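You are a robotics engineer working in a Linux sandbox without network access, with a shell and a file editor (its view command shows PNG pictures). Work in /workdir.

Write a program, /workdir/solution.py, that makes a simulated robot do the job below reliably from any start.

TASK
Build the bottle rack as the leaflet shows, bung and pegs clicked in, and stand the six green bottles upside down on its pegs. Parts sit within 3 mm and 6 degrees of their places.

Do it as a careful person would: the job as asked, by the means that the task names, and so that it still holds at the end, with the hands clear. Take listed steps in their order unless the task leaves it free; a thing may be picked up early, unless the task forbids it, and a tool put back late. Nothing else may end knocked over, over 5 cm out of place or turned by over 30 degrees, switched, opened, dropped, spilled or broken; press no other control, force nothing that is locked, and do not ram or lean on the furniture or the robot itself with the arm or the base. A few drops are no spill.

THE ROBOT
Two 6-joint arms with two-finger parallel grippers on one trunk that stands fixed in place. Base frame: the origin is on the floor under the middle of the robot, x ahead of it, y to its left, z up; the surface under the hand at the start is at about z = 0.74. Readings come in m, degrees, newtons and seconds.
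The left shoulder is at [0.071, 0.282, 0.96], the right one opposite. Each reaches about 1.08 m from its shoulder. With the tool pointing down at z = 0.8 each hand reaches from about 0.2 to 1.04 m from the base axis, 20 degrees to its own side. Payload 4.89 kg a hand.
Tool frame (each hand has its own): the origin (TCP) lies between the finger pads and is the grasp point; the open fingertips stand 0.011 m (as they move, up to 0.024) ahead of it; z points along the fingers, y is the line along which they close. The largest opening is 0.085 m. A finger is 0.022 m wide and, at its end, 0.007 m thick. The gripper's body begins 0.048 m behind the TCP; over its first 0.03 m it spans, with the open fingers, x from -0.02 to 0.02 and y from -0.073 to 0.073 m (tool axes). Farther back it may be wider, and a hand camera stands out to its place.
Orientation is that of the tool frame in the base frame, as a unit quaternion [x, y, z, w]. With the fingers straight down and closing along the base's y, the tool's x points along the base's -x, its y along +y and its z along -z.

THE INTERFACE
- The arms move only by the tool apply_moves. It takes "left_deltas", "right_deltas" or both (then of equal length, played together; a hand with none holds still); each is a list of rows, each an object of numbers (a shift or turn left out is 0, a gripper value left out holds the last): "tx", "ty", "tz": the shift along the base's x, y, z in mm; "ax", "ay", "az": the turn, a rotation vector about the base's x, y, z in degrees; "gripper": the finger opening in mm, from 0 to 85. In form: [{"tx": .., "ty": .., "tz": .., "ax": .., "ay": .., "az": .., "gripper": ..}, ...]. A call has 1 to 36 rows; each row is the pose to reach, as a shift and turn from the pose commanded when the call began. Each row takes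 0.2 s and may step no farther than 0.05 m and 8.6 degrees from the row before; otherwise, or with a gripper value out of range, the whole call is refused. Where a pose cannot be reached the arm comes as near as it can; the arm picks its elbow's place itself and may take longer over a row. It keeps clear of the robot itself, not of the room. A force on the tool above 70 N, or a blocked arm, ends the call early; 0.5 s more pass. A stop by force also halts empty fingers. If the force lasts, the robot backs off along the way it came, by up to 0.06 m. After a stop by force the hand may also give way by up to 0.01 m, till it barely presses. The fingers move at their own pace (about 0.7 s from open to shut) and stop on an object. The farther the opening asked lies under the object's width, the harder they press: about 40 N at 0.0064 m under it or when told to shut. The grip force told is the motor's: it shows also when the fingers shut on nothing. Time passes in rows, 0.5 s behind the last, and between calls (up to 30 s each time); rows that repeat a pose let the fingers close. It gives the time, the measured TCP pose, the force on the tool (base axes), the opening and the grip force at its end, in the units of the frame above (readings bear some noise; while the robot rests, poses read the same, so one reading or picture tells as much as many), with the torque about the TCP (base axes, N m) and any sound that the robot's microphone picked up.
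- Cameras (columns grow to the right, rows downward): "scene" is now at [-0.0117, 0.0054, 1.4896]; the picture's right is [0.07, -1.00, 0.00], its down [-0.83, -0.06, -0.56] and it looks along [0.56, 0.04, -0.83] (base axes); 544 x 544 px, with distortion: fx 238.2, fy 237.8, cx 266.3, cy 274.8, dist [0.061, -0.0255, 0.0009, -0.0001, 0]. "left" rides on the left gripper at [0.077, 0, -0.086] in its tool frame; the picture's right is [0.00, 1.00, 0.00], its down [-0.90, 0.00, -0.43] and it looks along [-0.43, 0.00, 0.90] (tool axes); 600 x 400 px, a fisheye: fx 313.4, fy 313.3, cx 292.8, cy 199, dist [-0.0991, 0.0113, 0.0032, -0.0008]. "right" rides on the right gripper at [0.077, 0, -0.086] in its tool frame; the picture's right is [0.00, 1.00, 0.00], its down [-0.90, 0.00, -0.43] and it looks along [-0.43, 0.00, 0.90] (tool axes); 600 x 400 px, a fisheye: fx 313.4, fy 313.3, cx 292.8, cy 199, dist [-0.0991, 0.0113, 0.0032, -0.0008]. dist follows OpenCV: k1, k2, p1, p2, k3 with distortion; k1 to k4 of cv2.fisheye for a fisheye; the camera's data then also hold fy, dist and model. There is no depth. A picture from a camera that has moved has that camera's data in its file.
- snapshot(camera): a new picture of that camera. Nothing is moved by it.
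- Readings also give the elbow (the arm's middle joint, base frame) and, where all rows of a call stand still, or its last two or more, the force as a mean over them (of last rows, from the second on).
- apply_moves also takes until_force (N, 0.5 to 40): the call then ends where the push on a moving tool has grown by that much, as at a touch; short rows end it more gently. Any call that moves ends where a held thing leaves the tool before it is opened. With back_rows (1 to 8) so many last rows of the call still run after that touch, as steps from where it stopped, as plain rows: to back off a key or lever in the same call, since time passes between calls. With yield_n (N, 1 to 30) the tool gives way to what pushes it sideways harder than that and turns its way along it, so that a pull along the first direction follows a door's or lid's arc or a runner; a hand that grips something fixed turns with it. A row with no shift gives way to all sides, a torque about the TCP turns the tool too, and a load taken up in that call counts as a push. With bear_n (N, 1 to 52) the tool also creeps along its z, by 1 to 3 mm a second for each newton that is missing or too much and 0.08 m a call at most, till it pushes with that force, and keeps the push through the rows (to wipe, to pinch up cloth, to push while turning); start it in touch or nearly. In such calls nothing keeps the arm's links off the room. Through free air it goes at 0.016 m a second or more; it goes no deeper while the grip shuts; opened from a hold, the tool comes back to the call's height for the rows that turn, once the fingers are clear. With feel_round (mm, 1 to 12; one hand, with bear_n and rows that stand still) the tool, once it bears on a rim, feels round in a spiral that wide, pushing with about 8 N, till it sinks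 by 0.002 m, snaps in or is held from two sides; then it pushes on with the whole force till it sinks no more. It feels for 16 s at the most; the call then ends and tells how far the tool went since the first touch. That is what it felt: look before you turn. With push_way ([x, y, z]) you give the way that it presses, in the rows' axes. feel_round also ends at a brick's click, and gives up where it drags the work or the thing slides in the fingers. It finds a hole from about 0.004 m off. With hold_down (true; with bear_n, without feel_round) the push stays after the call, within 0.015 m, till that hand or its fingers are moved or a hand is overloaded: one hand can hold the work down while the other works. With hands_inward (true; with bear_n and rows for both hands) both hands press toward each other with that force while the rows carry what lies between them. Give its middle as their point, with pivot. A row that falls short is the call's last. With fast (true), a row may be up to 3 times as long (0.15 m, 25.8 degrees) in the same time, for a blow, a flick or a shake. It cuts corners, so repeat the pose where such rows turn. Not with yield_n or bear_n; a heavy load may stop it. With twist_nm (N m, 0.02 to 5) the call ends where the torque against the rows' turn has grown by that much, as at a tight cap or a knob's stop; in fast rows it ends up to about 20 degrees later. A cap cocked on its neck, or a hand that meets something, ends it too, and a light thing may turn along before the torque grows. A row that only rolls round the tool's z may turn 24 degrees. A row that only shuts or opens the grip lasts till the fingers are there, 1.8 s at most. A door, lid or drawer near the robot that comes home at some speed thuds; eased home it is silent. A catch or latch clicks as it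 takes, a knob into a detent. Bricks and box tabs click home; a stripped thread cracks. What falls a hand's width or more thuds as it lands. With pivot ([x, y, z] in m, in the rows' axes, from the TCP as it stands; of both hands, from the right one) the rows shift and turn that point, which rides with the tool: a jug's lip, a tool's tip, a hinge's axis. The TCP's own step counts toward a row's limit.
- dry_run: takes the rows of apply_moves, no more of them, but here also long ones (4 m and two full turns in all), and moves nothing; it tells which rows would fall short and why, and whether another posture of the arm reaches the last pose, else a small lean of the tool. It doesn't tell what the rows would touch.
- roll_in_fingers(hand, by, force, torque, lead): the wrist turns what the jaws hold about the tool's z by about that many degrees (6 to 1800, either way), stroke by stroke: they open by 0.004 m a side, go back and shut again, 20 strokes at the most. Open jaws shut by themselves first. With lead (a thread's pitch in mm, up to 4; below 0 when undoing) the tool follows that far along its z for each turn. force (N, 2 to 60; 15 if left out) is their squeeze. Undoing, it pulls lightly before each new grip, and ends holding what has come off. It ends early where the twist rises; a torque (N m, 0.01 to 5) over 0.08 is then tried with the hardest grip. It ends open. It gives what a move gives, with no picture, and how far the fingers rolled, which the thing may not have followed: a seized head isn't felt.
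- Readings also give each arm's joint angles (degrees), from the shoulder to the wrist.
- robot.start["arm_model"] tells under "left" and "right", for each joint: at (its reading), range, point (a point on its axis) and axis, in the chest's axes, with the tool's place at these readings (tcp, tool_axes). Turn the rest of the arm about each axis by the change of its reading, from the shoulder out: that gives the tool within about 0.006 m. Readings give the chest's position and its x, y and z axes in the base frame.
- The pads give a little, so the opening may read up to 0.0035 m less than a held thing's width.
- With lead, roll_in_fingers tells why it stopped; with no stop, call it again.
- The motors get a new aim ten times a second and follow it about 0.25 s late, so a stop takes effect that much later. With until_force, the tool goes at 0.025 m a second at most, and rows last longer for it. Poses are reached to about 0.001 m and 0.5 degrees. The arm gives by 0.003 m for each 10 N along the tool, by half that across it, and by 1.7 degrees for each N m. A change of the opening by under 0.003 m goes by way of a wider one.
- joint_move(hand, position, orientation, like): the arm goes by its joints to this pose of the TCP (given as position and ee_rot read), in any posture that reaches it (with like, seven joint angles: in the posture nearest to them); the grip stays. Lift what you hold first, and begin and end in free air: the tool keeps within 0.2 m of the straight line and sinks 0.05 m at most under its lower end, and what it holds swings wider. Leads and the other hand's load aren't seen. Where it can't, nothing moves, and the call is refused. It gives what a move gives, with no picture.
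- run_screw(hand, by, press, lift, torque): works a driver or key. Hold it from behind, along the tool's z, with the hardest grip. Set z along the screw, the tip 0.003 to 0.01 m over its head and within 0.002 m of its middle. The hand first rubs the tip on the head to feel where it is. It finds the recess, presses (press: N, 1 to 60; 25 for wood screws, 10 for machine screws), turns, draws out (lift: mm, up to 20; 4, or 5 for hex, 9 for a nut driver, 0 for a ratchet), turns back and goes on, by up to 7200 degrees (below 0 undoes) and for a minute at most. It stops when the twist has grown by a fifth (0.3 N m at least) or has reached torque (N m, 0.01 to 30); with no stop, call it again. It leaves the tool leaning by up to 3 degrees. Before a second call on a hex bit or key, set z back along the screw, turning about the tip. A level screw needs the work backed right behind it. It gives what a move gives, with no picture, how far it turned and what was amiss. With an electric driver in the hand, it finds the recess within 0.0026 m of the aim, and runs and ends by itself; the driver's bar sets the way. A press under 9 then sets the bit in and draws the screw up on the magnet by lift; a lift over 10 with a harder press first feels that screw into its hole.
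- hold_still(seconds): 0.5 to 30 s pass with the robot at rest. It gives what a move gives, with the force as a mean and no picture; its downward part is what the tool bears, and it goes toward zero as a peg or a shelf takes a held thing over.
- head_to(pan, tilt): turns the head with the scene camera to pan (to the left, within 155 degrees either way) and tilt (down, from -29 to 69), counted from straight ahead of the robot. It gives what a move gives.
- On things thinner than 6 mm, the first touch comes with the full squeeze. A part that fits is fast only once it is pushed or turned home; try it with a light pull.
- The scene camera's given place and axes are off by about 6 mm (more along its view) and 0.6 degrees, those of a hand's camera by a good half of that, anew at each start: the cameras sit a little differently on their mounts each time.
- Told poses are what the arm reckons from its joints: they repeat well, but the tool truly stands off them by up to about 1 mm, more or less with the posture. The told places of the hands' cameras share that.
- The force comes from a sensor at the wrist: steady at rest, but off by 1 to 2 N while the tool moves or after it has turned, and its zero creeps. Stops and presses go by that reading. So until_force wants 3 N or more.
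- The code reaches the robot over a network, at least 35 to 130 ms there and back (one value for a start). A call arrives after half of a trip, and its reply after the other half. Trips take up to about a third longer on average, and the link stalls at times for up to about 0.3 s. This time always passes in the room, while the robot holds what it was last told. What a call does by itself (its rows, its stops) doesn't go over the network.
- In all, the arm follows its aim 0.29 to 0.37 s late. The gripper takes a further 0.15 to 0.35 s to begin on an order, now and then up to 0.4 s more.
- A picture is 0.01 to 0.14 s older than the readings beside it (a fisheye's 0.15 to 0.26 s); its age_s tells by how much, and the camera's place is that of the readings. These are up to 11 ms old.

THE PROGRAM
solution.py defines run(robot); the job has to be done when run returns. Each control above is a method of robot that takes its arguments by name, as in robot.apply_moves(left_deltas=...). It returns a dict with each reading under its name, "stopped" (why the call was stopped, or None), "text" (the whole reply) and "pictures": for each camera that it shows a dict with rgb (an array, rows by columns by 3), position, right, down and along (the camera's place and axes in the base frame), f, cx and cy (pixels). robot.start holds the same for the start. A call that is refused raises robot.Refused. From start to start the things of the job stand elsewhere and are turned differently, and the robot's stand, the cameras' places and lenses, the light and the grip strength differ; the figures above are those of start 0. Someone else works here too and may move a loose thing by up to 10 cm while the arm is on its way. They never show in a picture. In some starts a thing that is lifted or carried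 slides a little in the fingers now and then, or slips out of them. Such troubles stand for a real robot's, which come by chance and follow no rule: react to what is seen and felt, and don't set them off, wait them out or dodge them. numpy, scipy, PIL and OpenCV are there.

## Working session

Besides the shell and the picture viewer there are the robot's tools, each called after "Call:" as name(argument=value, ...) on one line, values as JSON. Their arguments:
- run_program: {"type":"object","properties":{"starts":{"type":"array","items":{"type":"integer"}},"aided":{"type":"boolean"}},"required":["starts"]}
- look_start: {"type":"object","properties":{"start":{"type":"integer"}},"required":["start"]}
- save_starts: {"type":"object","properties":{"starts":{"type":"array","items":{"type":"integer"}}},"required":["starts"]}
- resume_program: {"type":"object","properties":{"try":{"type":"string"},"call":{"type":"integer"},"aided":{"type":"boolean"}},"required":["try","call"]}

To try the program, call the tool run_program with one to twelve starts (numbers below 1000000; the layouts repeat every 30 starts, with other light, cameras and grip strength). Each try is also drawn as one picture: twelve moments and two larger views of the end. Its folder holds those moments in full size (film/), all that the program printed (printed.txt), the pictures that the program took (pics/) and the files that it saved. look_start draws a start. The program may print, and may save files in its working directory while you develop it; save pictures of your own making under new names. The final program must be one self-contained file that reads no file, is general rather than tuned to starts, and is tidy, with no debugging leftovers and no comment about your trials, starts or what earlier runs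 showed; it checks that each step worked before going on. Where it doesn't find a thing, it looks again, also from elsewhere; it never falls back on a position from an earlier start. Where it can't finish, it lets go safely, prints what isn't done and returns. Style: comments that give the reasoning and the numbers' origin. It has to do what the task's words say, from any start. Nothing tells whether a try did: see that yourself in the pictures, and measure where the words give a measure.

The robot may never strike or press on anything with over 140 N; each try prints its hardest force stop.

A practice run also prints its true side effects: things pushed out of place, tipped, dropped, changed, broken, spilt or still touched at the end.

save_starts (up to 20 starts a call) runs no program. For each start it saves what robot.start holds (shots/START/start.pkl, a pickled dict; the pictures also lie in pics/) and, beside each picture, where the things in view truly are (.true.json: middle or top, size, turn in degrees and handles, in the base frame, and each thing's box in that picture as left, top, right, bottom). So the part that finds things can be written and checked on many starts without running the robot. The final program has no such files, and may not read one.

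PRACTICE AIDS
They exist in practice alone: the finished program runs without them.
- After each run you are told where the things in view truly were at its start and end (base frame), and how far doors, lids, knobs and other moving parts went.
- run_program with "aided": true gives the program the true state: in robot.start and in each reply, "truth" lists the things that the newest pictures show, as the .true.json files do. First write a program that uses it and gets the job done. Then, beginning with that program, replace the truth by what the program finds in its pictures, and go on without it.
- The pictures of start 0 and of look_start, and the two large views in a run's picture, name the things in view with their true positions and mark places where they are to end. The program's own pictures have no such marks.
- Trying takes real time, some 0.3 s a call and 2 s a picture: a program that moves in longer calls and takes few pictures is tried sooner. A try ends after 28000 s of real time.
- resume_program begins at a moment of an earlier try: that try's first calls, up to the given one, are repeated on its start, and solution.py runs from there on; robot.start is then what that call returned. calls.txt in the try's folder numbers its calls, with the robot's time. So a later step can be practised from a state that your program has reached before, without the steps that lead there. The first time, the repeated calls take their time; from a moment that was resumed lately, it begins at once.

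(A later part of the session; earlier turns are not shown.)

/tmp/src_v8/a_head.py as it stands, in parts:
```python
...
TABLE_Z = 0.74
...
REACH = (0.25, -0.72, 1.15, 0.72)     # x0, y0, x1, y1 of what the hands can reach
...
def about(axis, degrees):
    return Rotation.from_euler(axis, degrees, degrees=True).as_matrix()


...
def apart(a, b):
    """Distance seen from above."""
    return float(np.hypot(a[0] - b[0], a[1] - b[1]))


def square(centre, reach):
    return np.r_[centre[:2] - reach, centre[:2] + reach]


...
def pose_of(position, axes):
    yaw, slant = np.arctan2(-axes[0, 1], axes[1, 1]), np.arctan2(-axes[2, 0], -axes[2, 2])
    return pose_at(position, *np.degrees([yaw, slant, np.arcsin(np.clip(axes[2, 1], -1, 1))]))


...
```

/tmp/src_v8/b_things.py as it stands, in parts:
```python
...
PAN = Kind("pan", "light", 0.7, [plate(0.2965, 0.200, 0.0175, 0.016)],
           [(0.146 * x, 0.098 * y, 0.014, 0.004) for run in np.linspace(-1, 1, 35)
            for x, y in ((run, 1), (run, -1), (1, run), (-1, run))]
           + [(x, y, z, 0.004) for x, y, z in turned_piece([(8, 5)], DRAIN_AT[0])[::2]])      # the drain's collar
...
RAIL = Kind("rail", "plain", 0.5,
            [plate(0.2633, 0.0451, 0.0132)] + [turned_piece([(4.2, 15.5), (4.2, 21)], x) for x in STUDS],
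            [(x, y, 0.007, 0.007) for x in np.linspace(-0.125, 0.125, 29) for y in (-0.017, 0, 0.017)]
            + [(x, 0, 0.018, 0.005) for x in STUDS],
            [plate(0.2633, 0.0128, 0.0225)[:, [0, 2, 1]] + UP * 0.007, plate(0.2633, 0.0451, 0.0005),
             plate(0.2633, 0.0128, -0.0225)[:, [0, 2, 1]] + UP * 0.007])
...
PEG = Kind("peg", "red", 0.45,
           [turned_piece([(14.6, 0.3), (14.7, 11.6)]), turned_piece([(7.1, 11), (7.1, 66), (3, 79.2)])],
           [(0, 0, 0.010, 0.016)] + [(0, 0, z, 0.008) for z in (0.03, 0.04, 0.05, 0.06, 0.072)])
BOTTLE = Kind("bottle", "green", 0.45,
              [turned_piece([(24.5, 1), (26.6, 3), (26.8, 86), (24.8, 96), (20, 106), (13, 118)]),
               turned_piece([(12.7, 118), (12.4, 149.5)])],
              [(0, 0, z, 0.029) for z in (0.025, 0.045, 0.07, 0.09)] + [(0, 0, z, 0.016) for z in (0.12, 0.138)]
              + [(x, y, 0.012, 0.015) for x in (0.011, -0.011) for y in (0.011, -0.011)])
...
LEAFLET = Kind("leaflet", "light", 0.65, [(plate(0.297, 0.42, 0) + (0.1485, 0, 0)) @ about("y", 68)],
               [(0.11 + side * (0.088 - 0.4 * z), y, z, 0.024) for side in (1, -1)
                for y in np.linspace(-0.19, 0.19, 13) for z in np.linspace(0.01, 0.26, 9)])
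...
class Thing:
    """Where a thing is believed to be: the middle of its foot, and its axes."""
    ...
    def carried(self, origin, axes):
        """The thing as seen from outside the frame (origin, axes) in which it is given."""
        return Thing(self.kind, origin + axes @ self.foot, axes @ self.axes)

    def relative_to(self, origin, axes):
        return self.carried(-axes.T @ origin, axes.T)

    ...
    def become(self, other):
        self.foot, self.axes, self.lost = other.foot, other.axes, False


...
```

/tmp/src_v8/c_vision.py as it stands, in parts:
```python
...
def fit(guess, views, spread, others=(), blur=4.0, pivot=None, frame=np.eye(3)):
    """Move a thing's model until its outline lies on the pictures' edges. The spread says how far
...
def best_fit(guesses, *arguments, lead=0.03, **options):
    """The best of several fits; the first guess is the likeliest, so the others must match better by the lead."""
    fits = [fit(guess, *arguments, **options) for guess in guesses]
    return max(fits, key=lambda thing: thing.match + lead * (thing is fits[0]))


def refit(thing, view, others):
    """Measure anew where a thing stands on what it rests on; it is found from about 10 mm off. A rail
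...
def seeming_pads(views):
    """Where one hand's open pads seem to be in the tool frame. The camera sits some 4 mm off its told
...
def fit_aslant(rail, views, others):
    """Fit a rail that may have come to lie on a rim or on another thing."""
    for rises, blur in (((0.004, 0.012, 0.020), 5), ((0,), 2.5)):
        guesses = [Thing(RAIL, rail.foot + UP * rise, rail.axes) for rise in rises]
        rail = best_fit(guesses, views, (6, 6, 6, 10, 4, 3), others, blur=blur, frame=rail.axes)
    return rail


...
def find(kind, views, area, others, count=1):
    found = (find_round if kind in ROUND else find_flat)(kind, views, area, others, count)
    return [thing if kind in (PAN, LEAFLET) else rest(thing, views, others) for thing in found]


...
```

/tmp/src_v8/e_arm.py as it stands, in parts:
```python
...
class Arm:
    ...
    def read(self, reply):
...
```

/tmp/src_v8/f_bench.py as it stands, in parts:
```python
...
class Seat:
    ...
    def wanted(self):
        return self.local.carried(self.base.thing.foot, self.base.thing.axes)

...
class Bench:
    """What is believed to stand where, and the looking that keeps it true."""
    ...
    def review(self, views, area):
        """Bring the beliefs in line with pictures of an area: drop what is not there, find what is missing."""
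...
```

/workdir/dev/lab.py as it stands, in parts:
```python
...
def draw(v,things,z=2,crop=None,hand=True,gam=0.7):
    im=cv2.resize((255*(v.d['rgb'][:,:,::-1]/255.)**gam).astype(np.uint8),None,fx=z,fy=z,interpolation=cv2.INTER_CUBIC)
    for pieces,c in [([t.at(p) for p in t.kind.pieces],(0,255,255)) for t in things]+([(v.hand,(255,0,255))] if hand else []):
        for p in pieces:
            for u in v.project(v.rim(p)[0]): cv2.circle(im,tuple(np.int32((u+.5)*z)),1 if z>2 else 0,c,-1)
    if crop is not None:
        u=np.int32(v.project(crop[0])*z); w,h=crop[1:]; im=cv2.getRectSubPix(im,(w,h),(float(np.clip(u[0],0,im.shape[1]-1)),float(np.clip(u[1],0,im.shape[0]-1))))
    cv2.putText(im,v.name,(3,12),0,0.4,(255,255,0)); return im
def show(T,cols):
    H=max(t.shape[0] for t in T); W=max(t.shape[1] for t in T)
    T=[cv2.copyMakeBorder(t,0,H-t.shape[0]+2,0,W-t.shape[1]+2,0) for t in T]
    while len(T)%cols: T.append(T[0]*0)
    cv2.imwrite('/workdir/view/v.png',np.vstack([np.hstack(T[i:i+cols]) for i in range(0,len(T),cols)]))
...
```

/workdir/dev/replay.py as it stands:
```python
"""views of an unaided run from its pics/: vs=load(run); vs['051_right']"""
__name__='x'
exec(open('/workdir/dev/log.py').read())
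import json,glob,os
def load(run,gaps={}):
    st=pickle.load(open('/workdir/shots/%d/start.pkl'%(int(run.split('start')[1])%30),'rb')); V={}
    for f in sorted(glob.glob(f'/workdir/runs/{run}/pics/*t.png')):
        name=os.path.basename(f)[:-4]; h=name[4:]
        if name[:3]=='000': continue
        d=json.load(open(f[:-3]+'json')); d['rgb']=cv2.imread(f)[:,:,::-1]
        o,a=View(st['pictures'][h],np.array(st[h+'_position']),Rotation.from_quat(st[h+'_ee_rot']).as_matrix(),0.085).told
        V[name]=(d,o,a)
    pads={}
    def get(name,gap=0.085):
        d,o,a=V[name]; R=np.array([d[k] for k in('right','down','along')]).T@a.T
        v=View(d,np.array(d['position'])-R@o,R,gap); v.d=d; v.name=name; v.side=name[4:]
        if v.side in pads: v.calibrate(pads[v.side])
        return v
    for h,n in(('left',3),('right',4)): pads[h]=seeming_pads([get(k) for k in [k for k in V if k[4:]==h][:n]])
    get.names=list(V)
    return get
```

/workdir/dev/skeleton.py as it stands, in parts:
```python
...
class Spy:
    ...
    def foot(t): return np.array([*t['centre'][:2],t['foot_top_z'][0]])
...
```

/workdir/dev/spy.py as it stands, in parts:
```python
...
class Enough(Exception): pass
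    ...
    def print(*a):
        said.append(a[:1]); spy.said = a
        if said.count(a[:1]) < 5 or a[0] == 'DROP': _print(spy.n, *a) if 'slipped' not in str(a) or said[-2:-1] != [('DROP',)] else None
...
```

View /workdir/view/v.png

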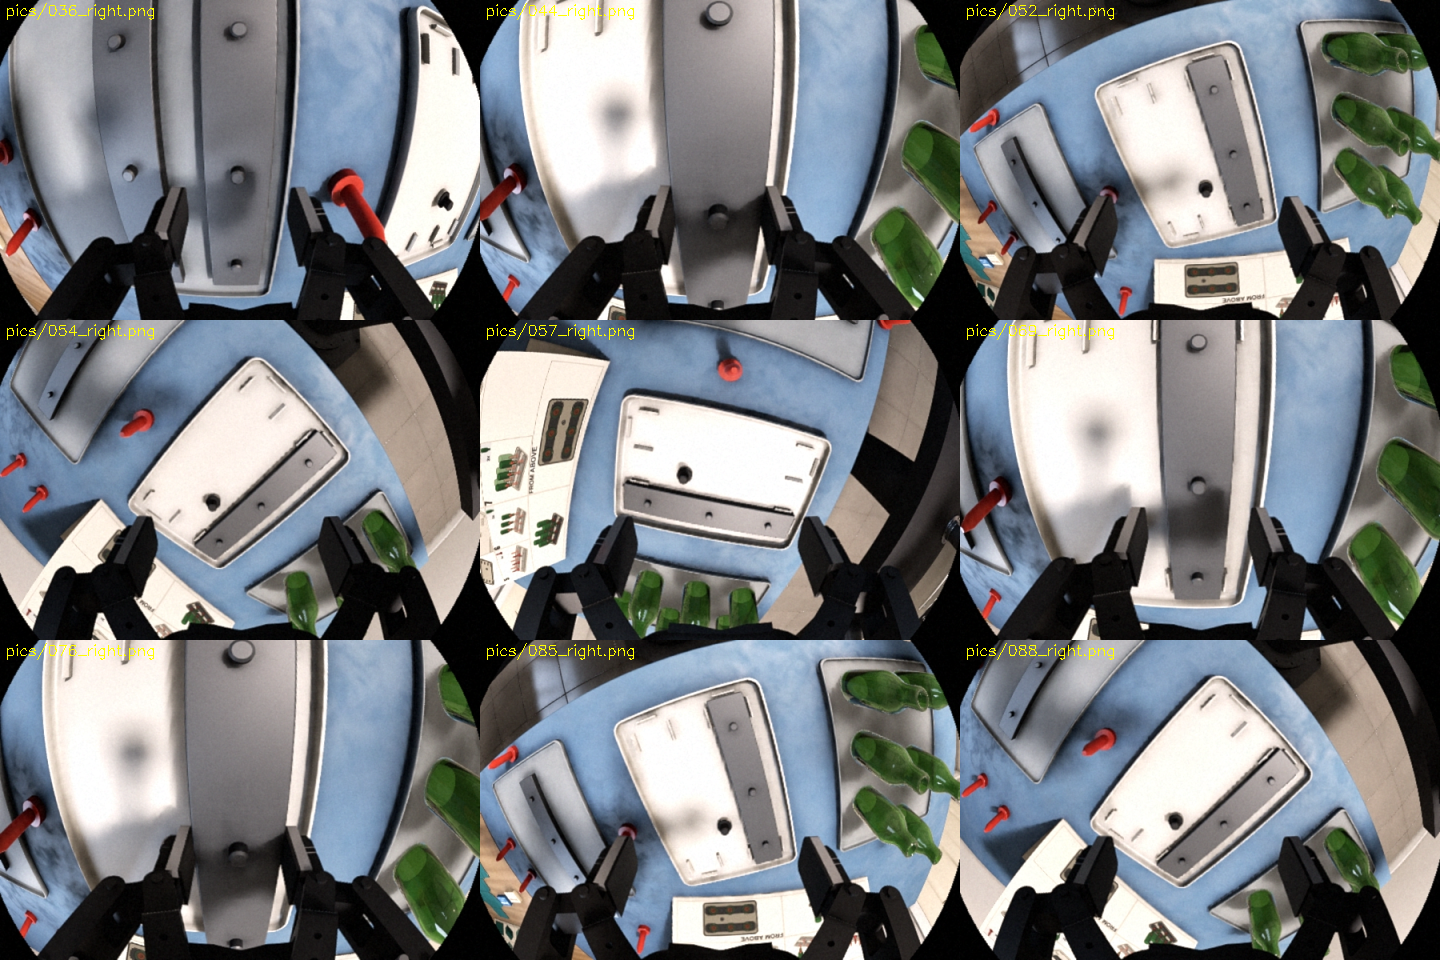

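```bash
cd /workdir && sed -n 1,60p dev/log.py; cat > /tmp/r168.py <<'EOF'
exec(open('/workdir/dev/replay.py').read())
np.set_printoptions(precision=1,suppress=True,linewidth=200)
g=load('042_start168')
sv=[g(n) for n in g.names[:7]]
print('pads',seeming_pads(sv[3:]).foot*1000,seeming_pads(sv[3:]).match)
b=Bench(()); b.review(sv,REACH); b.surveys=1
for t in b.things: print(t.kind.name,t.foot*1000,round(t.yaw,1),round(t.match,2))
pan=b.pan.thing
for grp in (('052','054','057'),('061','064','066'),('085','088','090'),('116','118','121'),('147','149','151'),('177','179','181'),('614','616','618')):
    vs=[g(n+'_right') for n in grp]
    others=[t for t in b.things if t.kind in (PEG,BOTTLE,LEAFLET)]
    seat=b.steps['the first rail'][0]
    r=seat.wanted()
    for v in vs:
        s=refit(pan,v,others+[r]); print('   single',s.foot*1000,round(s.yaw,2),round(s.match,2),round(s.seen,2))
    p=fit(pan,vs,(3,3,0,0,0,1),others+[r],4)
    rr=fit(r,vs,(3,3,0,0,0,1),others+[pan],2.5)
    print(grp,'pan',p.foot*1000,round(p.yaw,2),round(p.match,2),'rail',rr.foot*1000,round(rr.yaw,2),round(rr.match,2),round(rr.seen,2),'rel',rr.relative_to(p.foot,p.axes).foot*1000)
    f=find(RAIL,vs,square(p.foot,0.3),others+[p],2)
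    for x in f: print('      found',x.foot*1000,round(x.yaw,2),'tilt',round(x.tilt,1),round(x.match,2),'rel',x.relative_to(p.foot,p.axes).foot*1000)
EOF
OMP_NUM_THREADS=1 python /tmp/r168.py
```

```text
"""log.py run [a b]: belief against truth;  helpers: entries(run), view_at(L,n), truth_at(L,n), belief_at(L,n)"""
exec(open('/workdir/dev/lab.py').read())
import warnings; warnings.filterwarnings('ignore')
NAMED={k.name:k for k in(PAN,RAIL,BUNG,PEG,BOTTLE,LEAFLET)}
def entries(run):
    L=[]; f=open(f'/workdir/runs/{run}/log.pkl','rb')
    while True:
        try: L.append(pickle.load(f))
        except EOFError: return L
def belief_at(L,n): return [Thing(NAMED[k],f,a) for k,f,a in L[min(n,len(L)-1)]['belief']]
def truth_at(L,n): return [true_thing(t) for t in L[n]['reply'].get('truth',[]) if t['name'] in KINDS]
def view_at(L,n):
    r=L[n]['reply']; h=L[n]['kw']['camera']; d=dict(r['pictures'][h]); d['rgb']=cv2.imdecode(d['png'],1)
    m=next(L[k]['reply'] for k in range(n-1,-1,-1) if h+'_position' in L[k]['reply'])
    v=View(d,np.array(m[h+'_position']),Rotation.from_quat(m[h+'_ee_rot']).as_matrix(),m[h+'_finger_gap']); v.d=d; v.name=str(n); v.side=h
    v.calibrate(Thing(PADS,*L[-1]['pads'][h][:2])); return v
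def pics(L,ns,cols=2,z=1,which='belief',crop=None):
    show([draw(view_at(L,n),[t for t in (belief_at(L,n+1) if which=='belief' else truth_at(L,n) if which=='truth' else []) if view_at(L,n).faces(t)],z,hand=False,crop=crop) for n in ns],cols)
def story(L,a=0,b=10000,brief=False):
    last={}
    for e in L[max(a,1):b+1]:
        r=e['reply']; n=e['n']; kw=e['kw']; h='left' if 'left_deltas' in kw or kw.get('camera')=='left' else 'right'
        s='%d %s'%(n,'/'.join(x for x in e['stack'] if x not in('build','advance','play','move','recover')))
        if h+'_position' in r: s+=' %s %s g%.0f F%s'%(h[0],' '.join('%.0f'%x for x in pose_of(r[h+'_position'],Rotation.from_quat(r[h+'_ee_rot']).as_matrix())*[1e3,1e3,1e3,1,1,1]),r[h+'_finger_gap']*1e3,np.round(r[h+'_wrist_force']).astype(int))
        if e.get('said'): s='  >> '+' '.join(map(str,e['said']))+'\n'+s
        if r.get('stopped'): s+=' STOP '+r['stopped'][:40]
        if r.get('heard'): s+=' HEARD '+str(r['heard'])
        o=''
        if e['call']=='snapshot':
            B=belief_at(L,n+1)
            for t in truth_at(L,n):
                c=[x for x in B if x.kind is t.kind]
                if not c: continue
                x=min(c,key=lambda x:np.linalg.norm(x.middle-t.t['centre'])); d=(x.middle-t.t['centre'])*1000; dy=wrap(x.yaw-t.yaw,180) if t.kind not in ROUND else 0
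                if np.hypot(*d[:2])>5 or abs(d[2])>5 or abs(dy)>2 or abs(x.tilt-t.t['tilt'])>3:
                    o+='\n        %s true %s yaw %d tilt %d | err %s dyaw %.1f tilt %.0f'%(t.kind.name,t.t['centre'],t.yaw,t.t['tilt'],d.round().astype(int),dy,x.tilt)
        if o==last: o=' (same)' if o else ''
        elif e['call']=='snapshot': last=o
        if not brief or (o and o!=' (same)') or 'STOP' in s and 'lower' not in s: print(s+o)
if __name__=='__main__':
    story(entries(sys.argv[1]),*map(int,sys.argv[2:]))
pads [2.9 1.7 0.3] 0.9889066112925751
bottle [664.2 378.6 743. ] 0.0 0.74
bottle [509.2 283.7 743. ] 0.0 0.73
bottle [550.3 403.  743. ] 0.0 0.74
bottle [603.4 285.4 743. ] 0.0 0.72
bottle [415.4 283.2 743. ] 0.0 0.69
bottle [414.6 392.3 743. ] 0.0 0.73
peg [ 522.9 -470.1  739.7] 0.0 0.88
peg [ 810.4 -301.4  739.7] 0.0 0.86
peg [ 619.4 -461.8  739.7] 0.0 0.85
peg [ 347.4 -298.2  739.7] 0.0 0.74
peg [ 557.1 -110.2  739.7] 0.0 0.69
peg [ 828.2 -214.   739.7] 0.0 0.58
pan [533.3  42.6 740. ] 2.0 0.0
leaflet [765.9 108.4 740.9] -12.6 0.78
rail [ 535.  -275.4  743.5] 0.1 0.73
rail [ 534.8 -199.2  743.5] 0.1 0.72
bung [ 438.8 -109.2  740. ] 0.0 0.75
   single [535.2  43.1 740. ] 2.04 1.0 0.98
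   single [535.9  43.8 740. ] 1.99 1.0 0.95
   single [534.9  44.6 740. ] 2.04 1.0 0.93
('052', '054', '057') pan [539.5  39.2 740. ] 1.8 0.79 rail [533.3  95.6 744. ] 2.15 0.91 3.0 rel [-4.4 56.5  4. ]
      found [533.1  95.1 743.5] 2.07 tilt 0.0 0.9 rel [-4.6 56.1  3.5]
   single [535.4  43.1 740. ] 2.08 1.0 0.94
   single [535.7  44.  740. ] 2.0 1.0 0.96
   single [534.5  44.9 740. ] 2.03 1.0 0.99
('061', '064', '066') pan [539.3  39.7 740. ] 1.94 0.76 rail [533.6  95.9 744. ] 2.21 0.93 3.0 rel [-3.8 56.4  4. ]
      found [533.2  95.5 743.5] 2.15 tilt 0.0 0.94 rel [-4.2 56.   3.5]
   single [535.5  42.9 740. ] 2.05 1.0 1.0
   single [535.9  44.  740. ] 1.98 1.0 0.96
   single [534.7  44.5 740. ] 1.99 0.99 0.92
('085', '088', '090') pan [539.6  39.1 740. ] 1.87 0.81 rail [533.4  95.5 744. ] 2.02 0.92 3.0 rel [-4.3 56.6  4. ]
      found [533.   95.2 743.5] 1.97 tilt 0.0 0.91 rel [-4.7 56.3  3.5]
   single [535.3  43.  740. ] 2.05 1.0 1.0
   single [536.1  44.1 740. ] 2.0 1.0 0.96
   single [534.8  44.7 740. ] 2.0 1.0 0.93
('116', '118', '121') pan [539.6  39.3 740. ] 1.86 0.8 rail [533.8  96.  744. ] 1.98 0.92 3.0 rel [-3.9 56.9  4. ]
      found [533.4  95.6 743.5] 1.95 tilt 0.0 0.92 rel [-4.4 56.5  3.5]
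   single [535.5  43.2 740. ] 2.01 1.0 0.99
   single [536.1  44.2 740. ] 1.95 1.0 0.95
   single [535.1  44.7 740. ] 1.97 1.0 0.92
('147', '149', '151') pan [539.7  39.4 740. ] 1.8 0.8 rail [534.2  96.  744. ] 1.93 0.91 3.0 rel [-3.7 56.7  4. ]
      found [533.9  95.5 743.5] 1.9 tilt 0.0 0.91 rel [-4.  56.2  3.5]
   single [535.7  43.5 740. ] 2.01 1.0 0.98
   single [536.2  44.  740. ] 1.91 1.0 0.95
   single [535.3  45.2 740. ] 1.96 1.0 0.92
('177', '179', '181') pan [539.9  39.6 740. ] 1.76 0.78 rail [534.3  95.4 744. ] 1.97 0.91 3.0 rel [-3.8 56.   4. ]
      found [534.1  95.1 743.5] 1.93 tilt 0.0 0.9 rel [-4.  55.6  3.5]
   single [537.1  43.6 740. ] 2.01 1.0 1.0
   single [537.1  44.6 740. ] 1.95 1.0 0.95
   single [536.1  45.6 740. ] 2.0 0.99 0.93
('614', '616', '618') pan [541.   39.9 740. ] 1.82 0.78 rail [534.5  96.2 744. ] 2.22 0.9 3.0 rel [-4.8 56.5  4. ]
      found [538.6  -7.5 743.5] 1.93 tilt 0.0 0.91 rel [ -4.  -47.3   3.5]
      found [533.9  95.7 743.5] 2.13 tilt 0.0 0.9 rel [-5.4 56.   3.5]
```

```bash
cd /workdir && cat > dev/panfit.py <<'EOF'
"""pan and rail fits on the first look_round triples of unaided runs"""
import sys
exec(open('/workdir/dev/replay.py').read())
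np.set_printoptions(precision=1,suppress=True,linewidth=200)
def triples(g,pan):
    out,cur=[],[]
    for n in g.names[7:]:
        v=g(n); ray=v.axes[:,2]; hit=v.origin+ray*(TABLE_Z-v.origin[2])/ray[2]
        if apart(hit,pan.foot)<0.02 and np.linalg.norm(hit-v.origin)>0.33: cur.append(v)
        else: cur=[]
        if len(cur)==3: out.append(cur); cur=[]
    return out
def one(run):
    o=[run]
    g=load(run); sv=[g(n) for n in g.names[:7]]
    b=Bench(()); b.review(sv,REACH); b.surveys=1
    pan=b.pan.thing; others=[t for t in b.things if t.kind in (PEG,BOTTLE,LEAFLET)]
    def multi(p,vs,oth): return best_fit([Thing(PAN,p.foot+(x,y,0),p.axes) for x,y in [(0,0)]+[(x,y) for x in(.004,-.004) for y in(.004,-.004)]],vs,(3,3,0,0,0,1),oth,2.5)
    m=multi(pan,sv,others); o.append('  survey pan %s multi %s %.2f'%(pan.foot[:2]*1000,(m.foot-pan.foot)[:2]*1000,m.match))
    T=triples(g,pan)
    for vs in T[:-1][:4]:
        rs=[s.wanted() for s in b.steps['the first rail']+b.steps['the second rail']]
        p=fit(pan,vs,(3,3,0,0,0,1),others+rs,4); q=fit(pan,vs,(3,3,0,0,0,1),others+rs,2.5); m=multi(pan,vs,others+rs)
        s='  %s multi %s %.2f | b4 %s %.2f | b2.5 %s %.2f'%(vs[0].name,m.foot[:2]*1000,m.match,(p.foot-m.foot)[:2]*1000,p.match,(q.foot-m.foot)[:2]*1000,q.match)
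        if apart(p.foot,m.foot)>0.001: s+=' DRIFT4'
        if apart(q.foot,m.foot)>0.001: s+=' DRIFT2'
        pan.become(m)
        for x in find(RAIL,vs,square(m.foot,0.16),others+[m],2): s+=' | rail %s t%.0f %.2f'%(x.relative_to(m.foot,m.axes).foot*1000,x.tilt,x.match)
        o.append(s)
    return '\n'.join(o)
print(one(sys.argv[1]))
EOF
nproc; ls -d runs/04[12]_* | sed 's/runs.//' | OMP_NUM_THREADS=1 xargs -P 4 -n 1 python dev/panfit.py > /tmp/panfit.txt 2>&1; cat /tmp/panfit.txt | cut -c1-230
```

```text
2
Still running in the background as job /tmp/bash_jobs.1000/c113f0cb782f (pid 14022).
```

```bash
cd /workdir && grep -c multi /tmp/panfit.txt; grep -c DRIFT4 /tmp/panfit.txt; grep -c DRIFT2 /tmp/panfit.txt; for r in 165 167 168 169 174; do grep -A5 "_start$r" /tmp/panfit.txt | cut -c1-220; done; echo; grep -E "_start|survey|DRIFT" /tmp/panfit.txt | cut -c1-110 | awk '/_start/{printf "\n%s",$0;next} /survey/{printf "%s",$0;next} {printf " D"}'
```

```text
77
7
0
041_start165
  survey pan [675.7  29.5] multi [0. 0.] 0.90
  052_right multi [676.   26.5] 0.94 | b4 [-0.  0.] 0.93 | b2.5 [0. 0.] 0.94 | rail [ 0.9 54.   3.5] t0 0.91
  085_right multi [676.2  26.4] 0.94 | b4 [ 3.3 -4.7] 0.73 | b2.5 [0. 0.] 0.94 DRIFT4 | rail [ -0.5 -51.7   3.5] t0 0.94 | rail [ 0.7 54.1  3.5] t0 0.90
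042_start169
  survey pan [629.1  71. ] multi [-0.  0.] 0.95
042_start167
  survey pan [646.8  97.7] multi [-0.  0.] 1.00
  053_right multi [649.1  98.6] 0.88 | b4 [-0. -0.] 0.88 | b2.5 [0. 0.] 0.88 | rail [-0.2 54.2  3.5] t0 0.91
  078_right multi [648.8  98.7] 0.89 | b4 [-0.  0.] 0.89 | b2.5 [0. 0.] 0.89 | rail [-0.3 54.3  3.5] t0 0.92 | rail [ -6.7 -52.    3.5] t0 0.92
  110_right multi [648.9  98.7] 0.87 | b4 [0. 0.] 0.87 | b2.5 [0. 0.] 0.87 | rail [-0.3 54.5  3.5] t0 0.91 | rail [ -5.3 -52.    3.5] t0 0.91
  141_right multi [648.8  98.7] 0.90 | b4 [-0. -0.] 0.90 | b2.5 [0. 0.] 0.90 | rail [  0.4 -51.2   3.5] t0 0.94 | rail [-0.2 54.3  3.5] t0 0.91
042_start168
  survey pan [533.3  42.6] multi [0. 0.] 0.95
  052_right multi [535.3  43.8] 1.00 | b4 [ 4.1 -4.6] 0.79 | b2.5 [0. 0.] 1.00 DRIFT4 | rail [-0.4 51.4  3.5] t0 0.90
  085_right multi [535.4  43.8] 0.99 | b4 [ 4.1 -4.6] 0.81 | b2.5 [0. 0.] 0.99 DRIFT4 | rail [-0.6 51.5  3.5] t0 0.91
  116_right multi [535.5  43.9] 1.00 | b4 [ 4.2 -4.6] 0.80 | b2.5 [0. 0.] 1.00 DRIFT4 | rail [-0.2 51.8  3.5] t0 0.92
  147_right multi [535.6  44. ] 1.00 | b4 [ 4.1 -4.6] 0.81 | b2.5 [0. 0.] 1.00 DRIFT4 | rail [ 0.1 51.5  3.5] t0 0.91
042_start169
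  survey pan [629.1  71. ] multi [-0.  0.] 0.95
  052_right multi [630.1  71.6] 0.95 | b4 [ 4.3 -5. ] 0.77 | b2.5 [0. 0.] 0.95 DRIFT4 | rail [ 0.5 52.1  3.5] t0 0.89
  077_right multi [630.5  72.4] 0.96 | b4 [ 4.2 -4.9] 0.75 | b2.5 [0. 0.] 0.96 DRIFT4 | rail [ 0.2 52.2  3.5] t0 0.90 | rail [  0.8 -51.2   3.5] t0 0.90
042_start168
  survey pan [533.3  42.6] multi [0. 0.] 0.95
042_start174
  survey pan [669.7 -39.2] multi [-0. -0.] 0.99
  052_right multi [671.2 -37.3] 0.96 | b4 [ 0. -0.] 0.96 | b2.5 [0. 0.] 0.96 | rail [-0.2 53.6  3.5] t0 0.90
  076_right multi [671.1 -37.3] 0.96 | b4 [ 0. -0.] 0.96 | b2.5 [0. 0.] 0.96 | rail [-0.3 53.7  3.5] t0 0.90 | rail [ -3.7 -51.8   3.5] t0 0.90
  108_right multi [671.3 -37.2] 0.96 | b4 [-0.  0.] 0.96 | b2.5 [0. 0.] 0.96 | rail [ -0.4 -52.1   3.5] t0 0.90 | rail [-0.4 53.7  3.5] t0 0.88
042_start175


041_start155  survey pan [656.8  54.7] multi [-0. -0.] 0.99
041_start154  survey pan [570.3 158.6] multi [ 0. -0.] 0.99
041_start157  survey pan [697.8  83.9] multi [-0.  0.] 0.94
041_start156  survey pan [700.7  88.9] multi [ 0. -0.] 0.98
041_start159  survey pan [443.3  73.5] multi [ 0. -0.] 0.97
041_start160  survey pan [731.3 -23.9] multi [-0.  0.] 1.00
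041_start158  survey pan [726.6 -17.6] multi [-0. -0.] 0.98
041_start161  survey pan [551.9  13.1] multi [-0.  0.] 0.97
041_start162  survey pan [617.3  86.7] multi [-0. -0.] 0.99
041_start163  survey pan [586.9 -66.7] multi [-0.  0.] 0.99
041_start164  survey pan [636.1  84.7] multi [0. 0.] 0.92
042_start166  survey pan [572.6  52.2] multi [-0. -0.] 0.94
042_start167  survey pan [646.8  97.7] multi [-0.  0.] 1.00
041_start165  survey pan [675.7  29.5] multi [0. 0.] 0.90 D
042_start169  survey pan [629.1  71. ] multi [-0.  0.] 0.95 D D
042_start168  survey pan [533.3  42.6] multi [0. 0.] 0.95 D D D D
042_start171  survey pan [597.9  26.6] multi [ 0. -0.] 0.92
042_start170  survey pan [736.6 -19.3] multi [-0.  0.] 0.97
042_start173  survey pan [622.3 -32. ] multi [-0.  0.] 0.96
042_start174  survey pan [669.7 -39.2] multi [-0. -0.] 0.99
042_start175  survey pan [697.3  41.8] multi [-0. -0.] 0.93
042_start172  survey pan [755.2 -36.2] multi [ 0. -0.] 0.91
042_start176  survey pan [724.1 -29.5] multi [0. 0.] 0.79
042_start177  survey pan [754.1 -16.1] multi [-0. -0.] 0.98
```

```bash
cd /workdir && ls runs/042_start167/pics | grep png | head -36 | tr '\n' ' '; sed -n 1,80p dev/lab.py; cat > /tmp/r167.py <<'EOF'
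exec(open('/workdir/dev/replay.py').read())
np.set_printoptions(precision=1,suppress=True,linewidth=200)
g=load('042_start167')
for n in g.names[7:34]:
    v=g(n); print(n,pose_of(*v.tool)*[1e3,1e3,1e3,1,1,1])
EOF
OMP_NUM_THREADS=1 python /tmp/r167.py
```

```text
000_left.png 000_right.png 000_scene.png 002_left.png 005_left.png 007_left.png 010_right.png 012_right.png 015_right.png 017_right.png 020_right.png 027_right.png 036_right.png 044_right.png 053_right.png 056_right.png 058_right.png 061_right.png 068_right.png 078_right.png 080_right.png 083_right.png 087_right.png 089_right.png 091_right.png 094_right.png 101_right.png 110_right.png 112_right.png 115_right.png 118_right.png 121_right.png 123_right.png 125_right.png 132_right.png 141_right.png import sys,glob,pickle,time; sys.path.insert(0,'/workdir/dev')
for _f in sorted(glob.glob('/workdir/src/*.py')): exec(compile(open(_f).read(),_f,'exec'))
np.set_printoptions(precision=2,suppress=True,linewidth=200)
KINDS={'drip pan':PAN,'peg rail':RAIL,'drain bung':BUNG,'bottle peg':PEG,'stubby beer bottle':BOTTLE}
def true_thing(t):
    k=KINDS[t['name']]; A=about('z',t['yaw'])
    if t['tilt']>170: A=A@about('x',180)
    th=Thing(k,np.array(t['centre'])-A[:,2]*t['size'][2]/2,A); th.t=t
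    if t['tilt']<3: th.foot[2]=t['foot_top_z'][0]
    return th
def views(run,pat,mounts=None):
    out=[]
    for f in sorted(glob.glob(f'/workdir/runs/{run}/{pat}.pkl')):
        d=pickle.load(open(f,'rb'))
        if d['hand']=='scene': continue
        d['rgb']=cv2.imdecode(d['png'],1); p,A,g=d['arms'][d['hand']]
        v=View(d,p,A,g); v.d=d; v.name=f.split('/')[-1][:-4]; v.side=d['hand']; v.gap=g
        v.truth=[true_thing(t) for t in d['truth'] if t['name'] in KINDS]
        v.held={h:[x for x in v.truth if x.t is t][0] for h,t in d.get('held',{}).items()}
        if mounts: v.calibrate(mounts[v.side])
        out.append(v)
    return out
def draw(v,things,z=2,crop=None,hand=True,gam=0.7):
    im=cv2.resize((255*(v.d['rgb'][:,:,::-1]/255.)**gam).astype(np.uint8),None,fx=z,fy=z,interpolation=cv2.INTER_CUBIC)
    for pieces,c in [([t.at(p) for p in t.kind.pieces],(0,255,255)) for t in things]+([(v.hand,(255,0,255))] if hand else []):
        for p in pieces:
            for u in v.project(v.rim(p)[0]): cv2.circle(im,tuple(np.int32((u+.5)*z)),1 if z>2 else 0,c,-1)
    if crop is not None:
        u=np.int32(v.project(crop[0])*z); w,h=crop[1:]; im=cv2.getRectSubPix(im,(w,h),(float(np.clip(u[0],0,im.shape[1]-1)),float(np.clip(u[1],0,im.shape[0]-1))))
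    cv2.putText(im,v.name,(3,12),0,0.4,(255,255,0)); return im
def show(T,cols):
    H=max(t.shape[0] for t in T); W=max(t.shape[1] for t in T)
    T=[cv2.copyMakeBorder(t,0,H-t.shape[0]+2,0,W-t.shape[1]+2,0) for t in T]
    while len(T)%cols: T.append(T[0]*0)
    cv2.imwrite('/workdir/view/v.png',np.vstack([np.hstack(T[i:i+cols]) for i in range(0,len(T),cols)]))
RUNS=['014_start0','015_start1','015_start9','015_start14','015_start19']
def start_views(s):
    import common
    st=common.load(s); out=[]
    for h in('left','right'):
        d=st['pictures'][h]; v=View(d,np.array(st[h+'_position']),Rotation.from_quat(st[h+'_ee_rot']).as_matrix(),st[h+'_finger_gap'])
        v.d=d; v.name=f'{s} {h}'; v.side=h; v.truth=[true_thing(t) for t in common.truth(s)]; v.gap=st[h+'_finger_gap']; out.append(v)
    return out
def mounts(run): return {s:Thing(PADS,*p) for s,p in pickle.load(open('/tmp/mounts.pkl','rb'))[run].items()}
def err(f,T):
    t=min((t for t in T if t.kind is f.kind),key=lambda t:apart(t.middle,f.middle))
    return np.r_[(f.middle-t.middle)*1000,wrap(f.yaw-t.yaw,180) if f.kind not in ROUND else f.tilt-t.t['tilt'],f.match*100,f.seen]
AREA=(0.25,-0.72,1.15,0.72)
020_right [ 843.9 -168.7  816.3    9.8   -0.2    0. ]
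027_right [653.4  51.3 832.1  18.2  -0.   -0. ]
036_right [ 634.3 -147.6  822.2    0.2   -0.1    0.3]
044_right [700.8 105.7 811.5  98.1   0.1  -0.2]
053_right [575.  124.  978.5 -18.2  -0.1   0.2]
056_right [592.8  47.6 979.1  41.1   0.    0.2]
058_right [667.7  23.3 979.  101.5   0.2   0.2]
061_right [ 634.4 -223.7  821.1    0.2   -0.3   -0.1]
068_right [598.   93.5 812.8  97.7   0.2  -0.1]
078_right [574.5 127.  978.8 -18.1  -0.3  -0. ]
080_right [591.3  49.3 979.2  41.3  -0.1   0.5]
083_right [666.   26.6 979.6 101.6  -0.    0. ]
087_right [520.9 114.7 978.2 -16.1   0.1   0.1]
089_right [542.   38.8 979.1  43.5  -0.3   0.4]
091_right [616.8  18.3 978.7 103.6   0.2   0.1]
094_right [599.7 100.4 822.5  97.4   0.1   0. ]
101_right [598.9  94.3 811.8  97.9   0.1   0.1]
110_right [574.8 127.3 978.6 -18.5  -0.2   0.1]
112_right [592.4  50.4 978.9  41.4   0.2   0.3]
115_right [666.8  26.7 979.3 101.6   0.3   0.2]
118_right [521.9 115.5 979.2 -16.2  -0.2   0.4]
121_right [541.3  39.1 978.8  43.9   0.1  -0. ]
123_right [617.9  18.8 979.3 103.9  -0.3   0.2]
125_right [599.4  98.6 821.8  97.   -0.1  -0.1]
132_right [598.8  94.6 812.2  98.    0.3   0.4]
141_right [575.4 126.9 978.8 -18.4  -0.2   0.3]
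143_right [591.   49.3 979.5  41.4  -0.2   0. ]
```

```bash
cd /workdir && cat > /tmp/r167.py <<'EOF'
exec(open('/workdir/dev/replay.py').read())
np.set_printoptions(precision=1,suppress=True,linewidth=200)
g=load('042_start167')
pan=Thing(PAN,(0.6488,0.0987,0.74),about('z',-82))
vs=[g(n+'_right') for n in('078','080','083')]
r1=Thing(RAIL,(0,.052,.004)).carried(pan.foot,pan.axes)
pan=fit(pan,vs,(3,3,0,0,0,1),[r1],2.5)
R=find(RAIL,vs,square(pan.foot,0.16),[pan],2)
print(seeming_pads([g(n) for n in g.names[3:7]]).foot*1000)
for r in R: a=fit_aslant(r,vs,[pan]); print(r.relative_to(pan.foot,pan.axes).foot*1000,r.match,'aslant',a.relative_to(pan.foot,pan.axes).foot*1000,a.tilt,a.axes[2],a.match)
T=[draw(v,R,3,(pan.foot,700,600),hand=False) for v in vs[:2]]
T+=[draw(g('068_right',0.045),[],1.15,hand=False),draw(g('094_right',0.054),[],1.15,hand=False)]
show(T,2)
EOF
OMP_NUM_THREADS=1 python /tmp/r167.py
```

```text
[-4.6  4.5 -1.7]
[-0.3 54.3  3.5] 0.918151992981701 aslant [-0.4 54.5 -1.2] 0.2510333831565418 [0. 0. 1.] 0.918237292498613
[ -6.7 -52.    3.5] 0.9168749927963494 aslant [ -6.7 -51.9   5.3] 1.7275981704834085 [-0.  0.  1.] 0.9485765151228032
```

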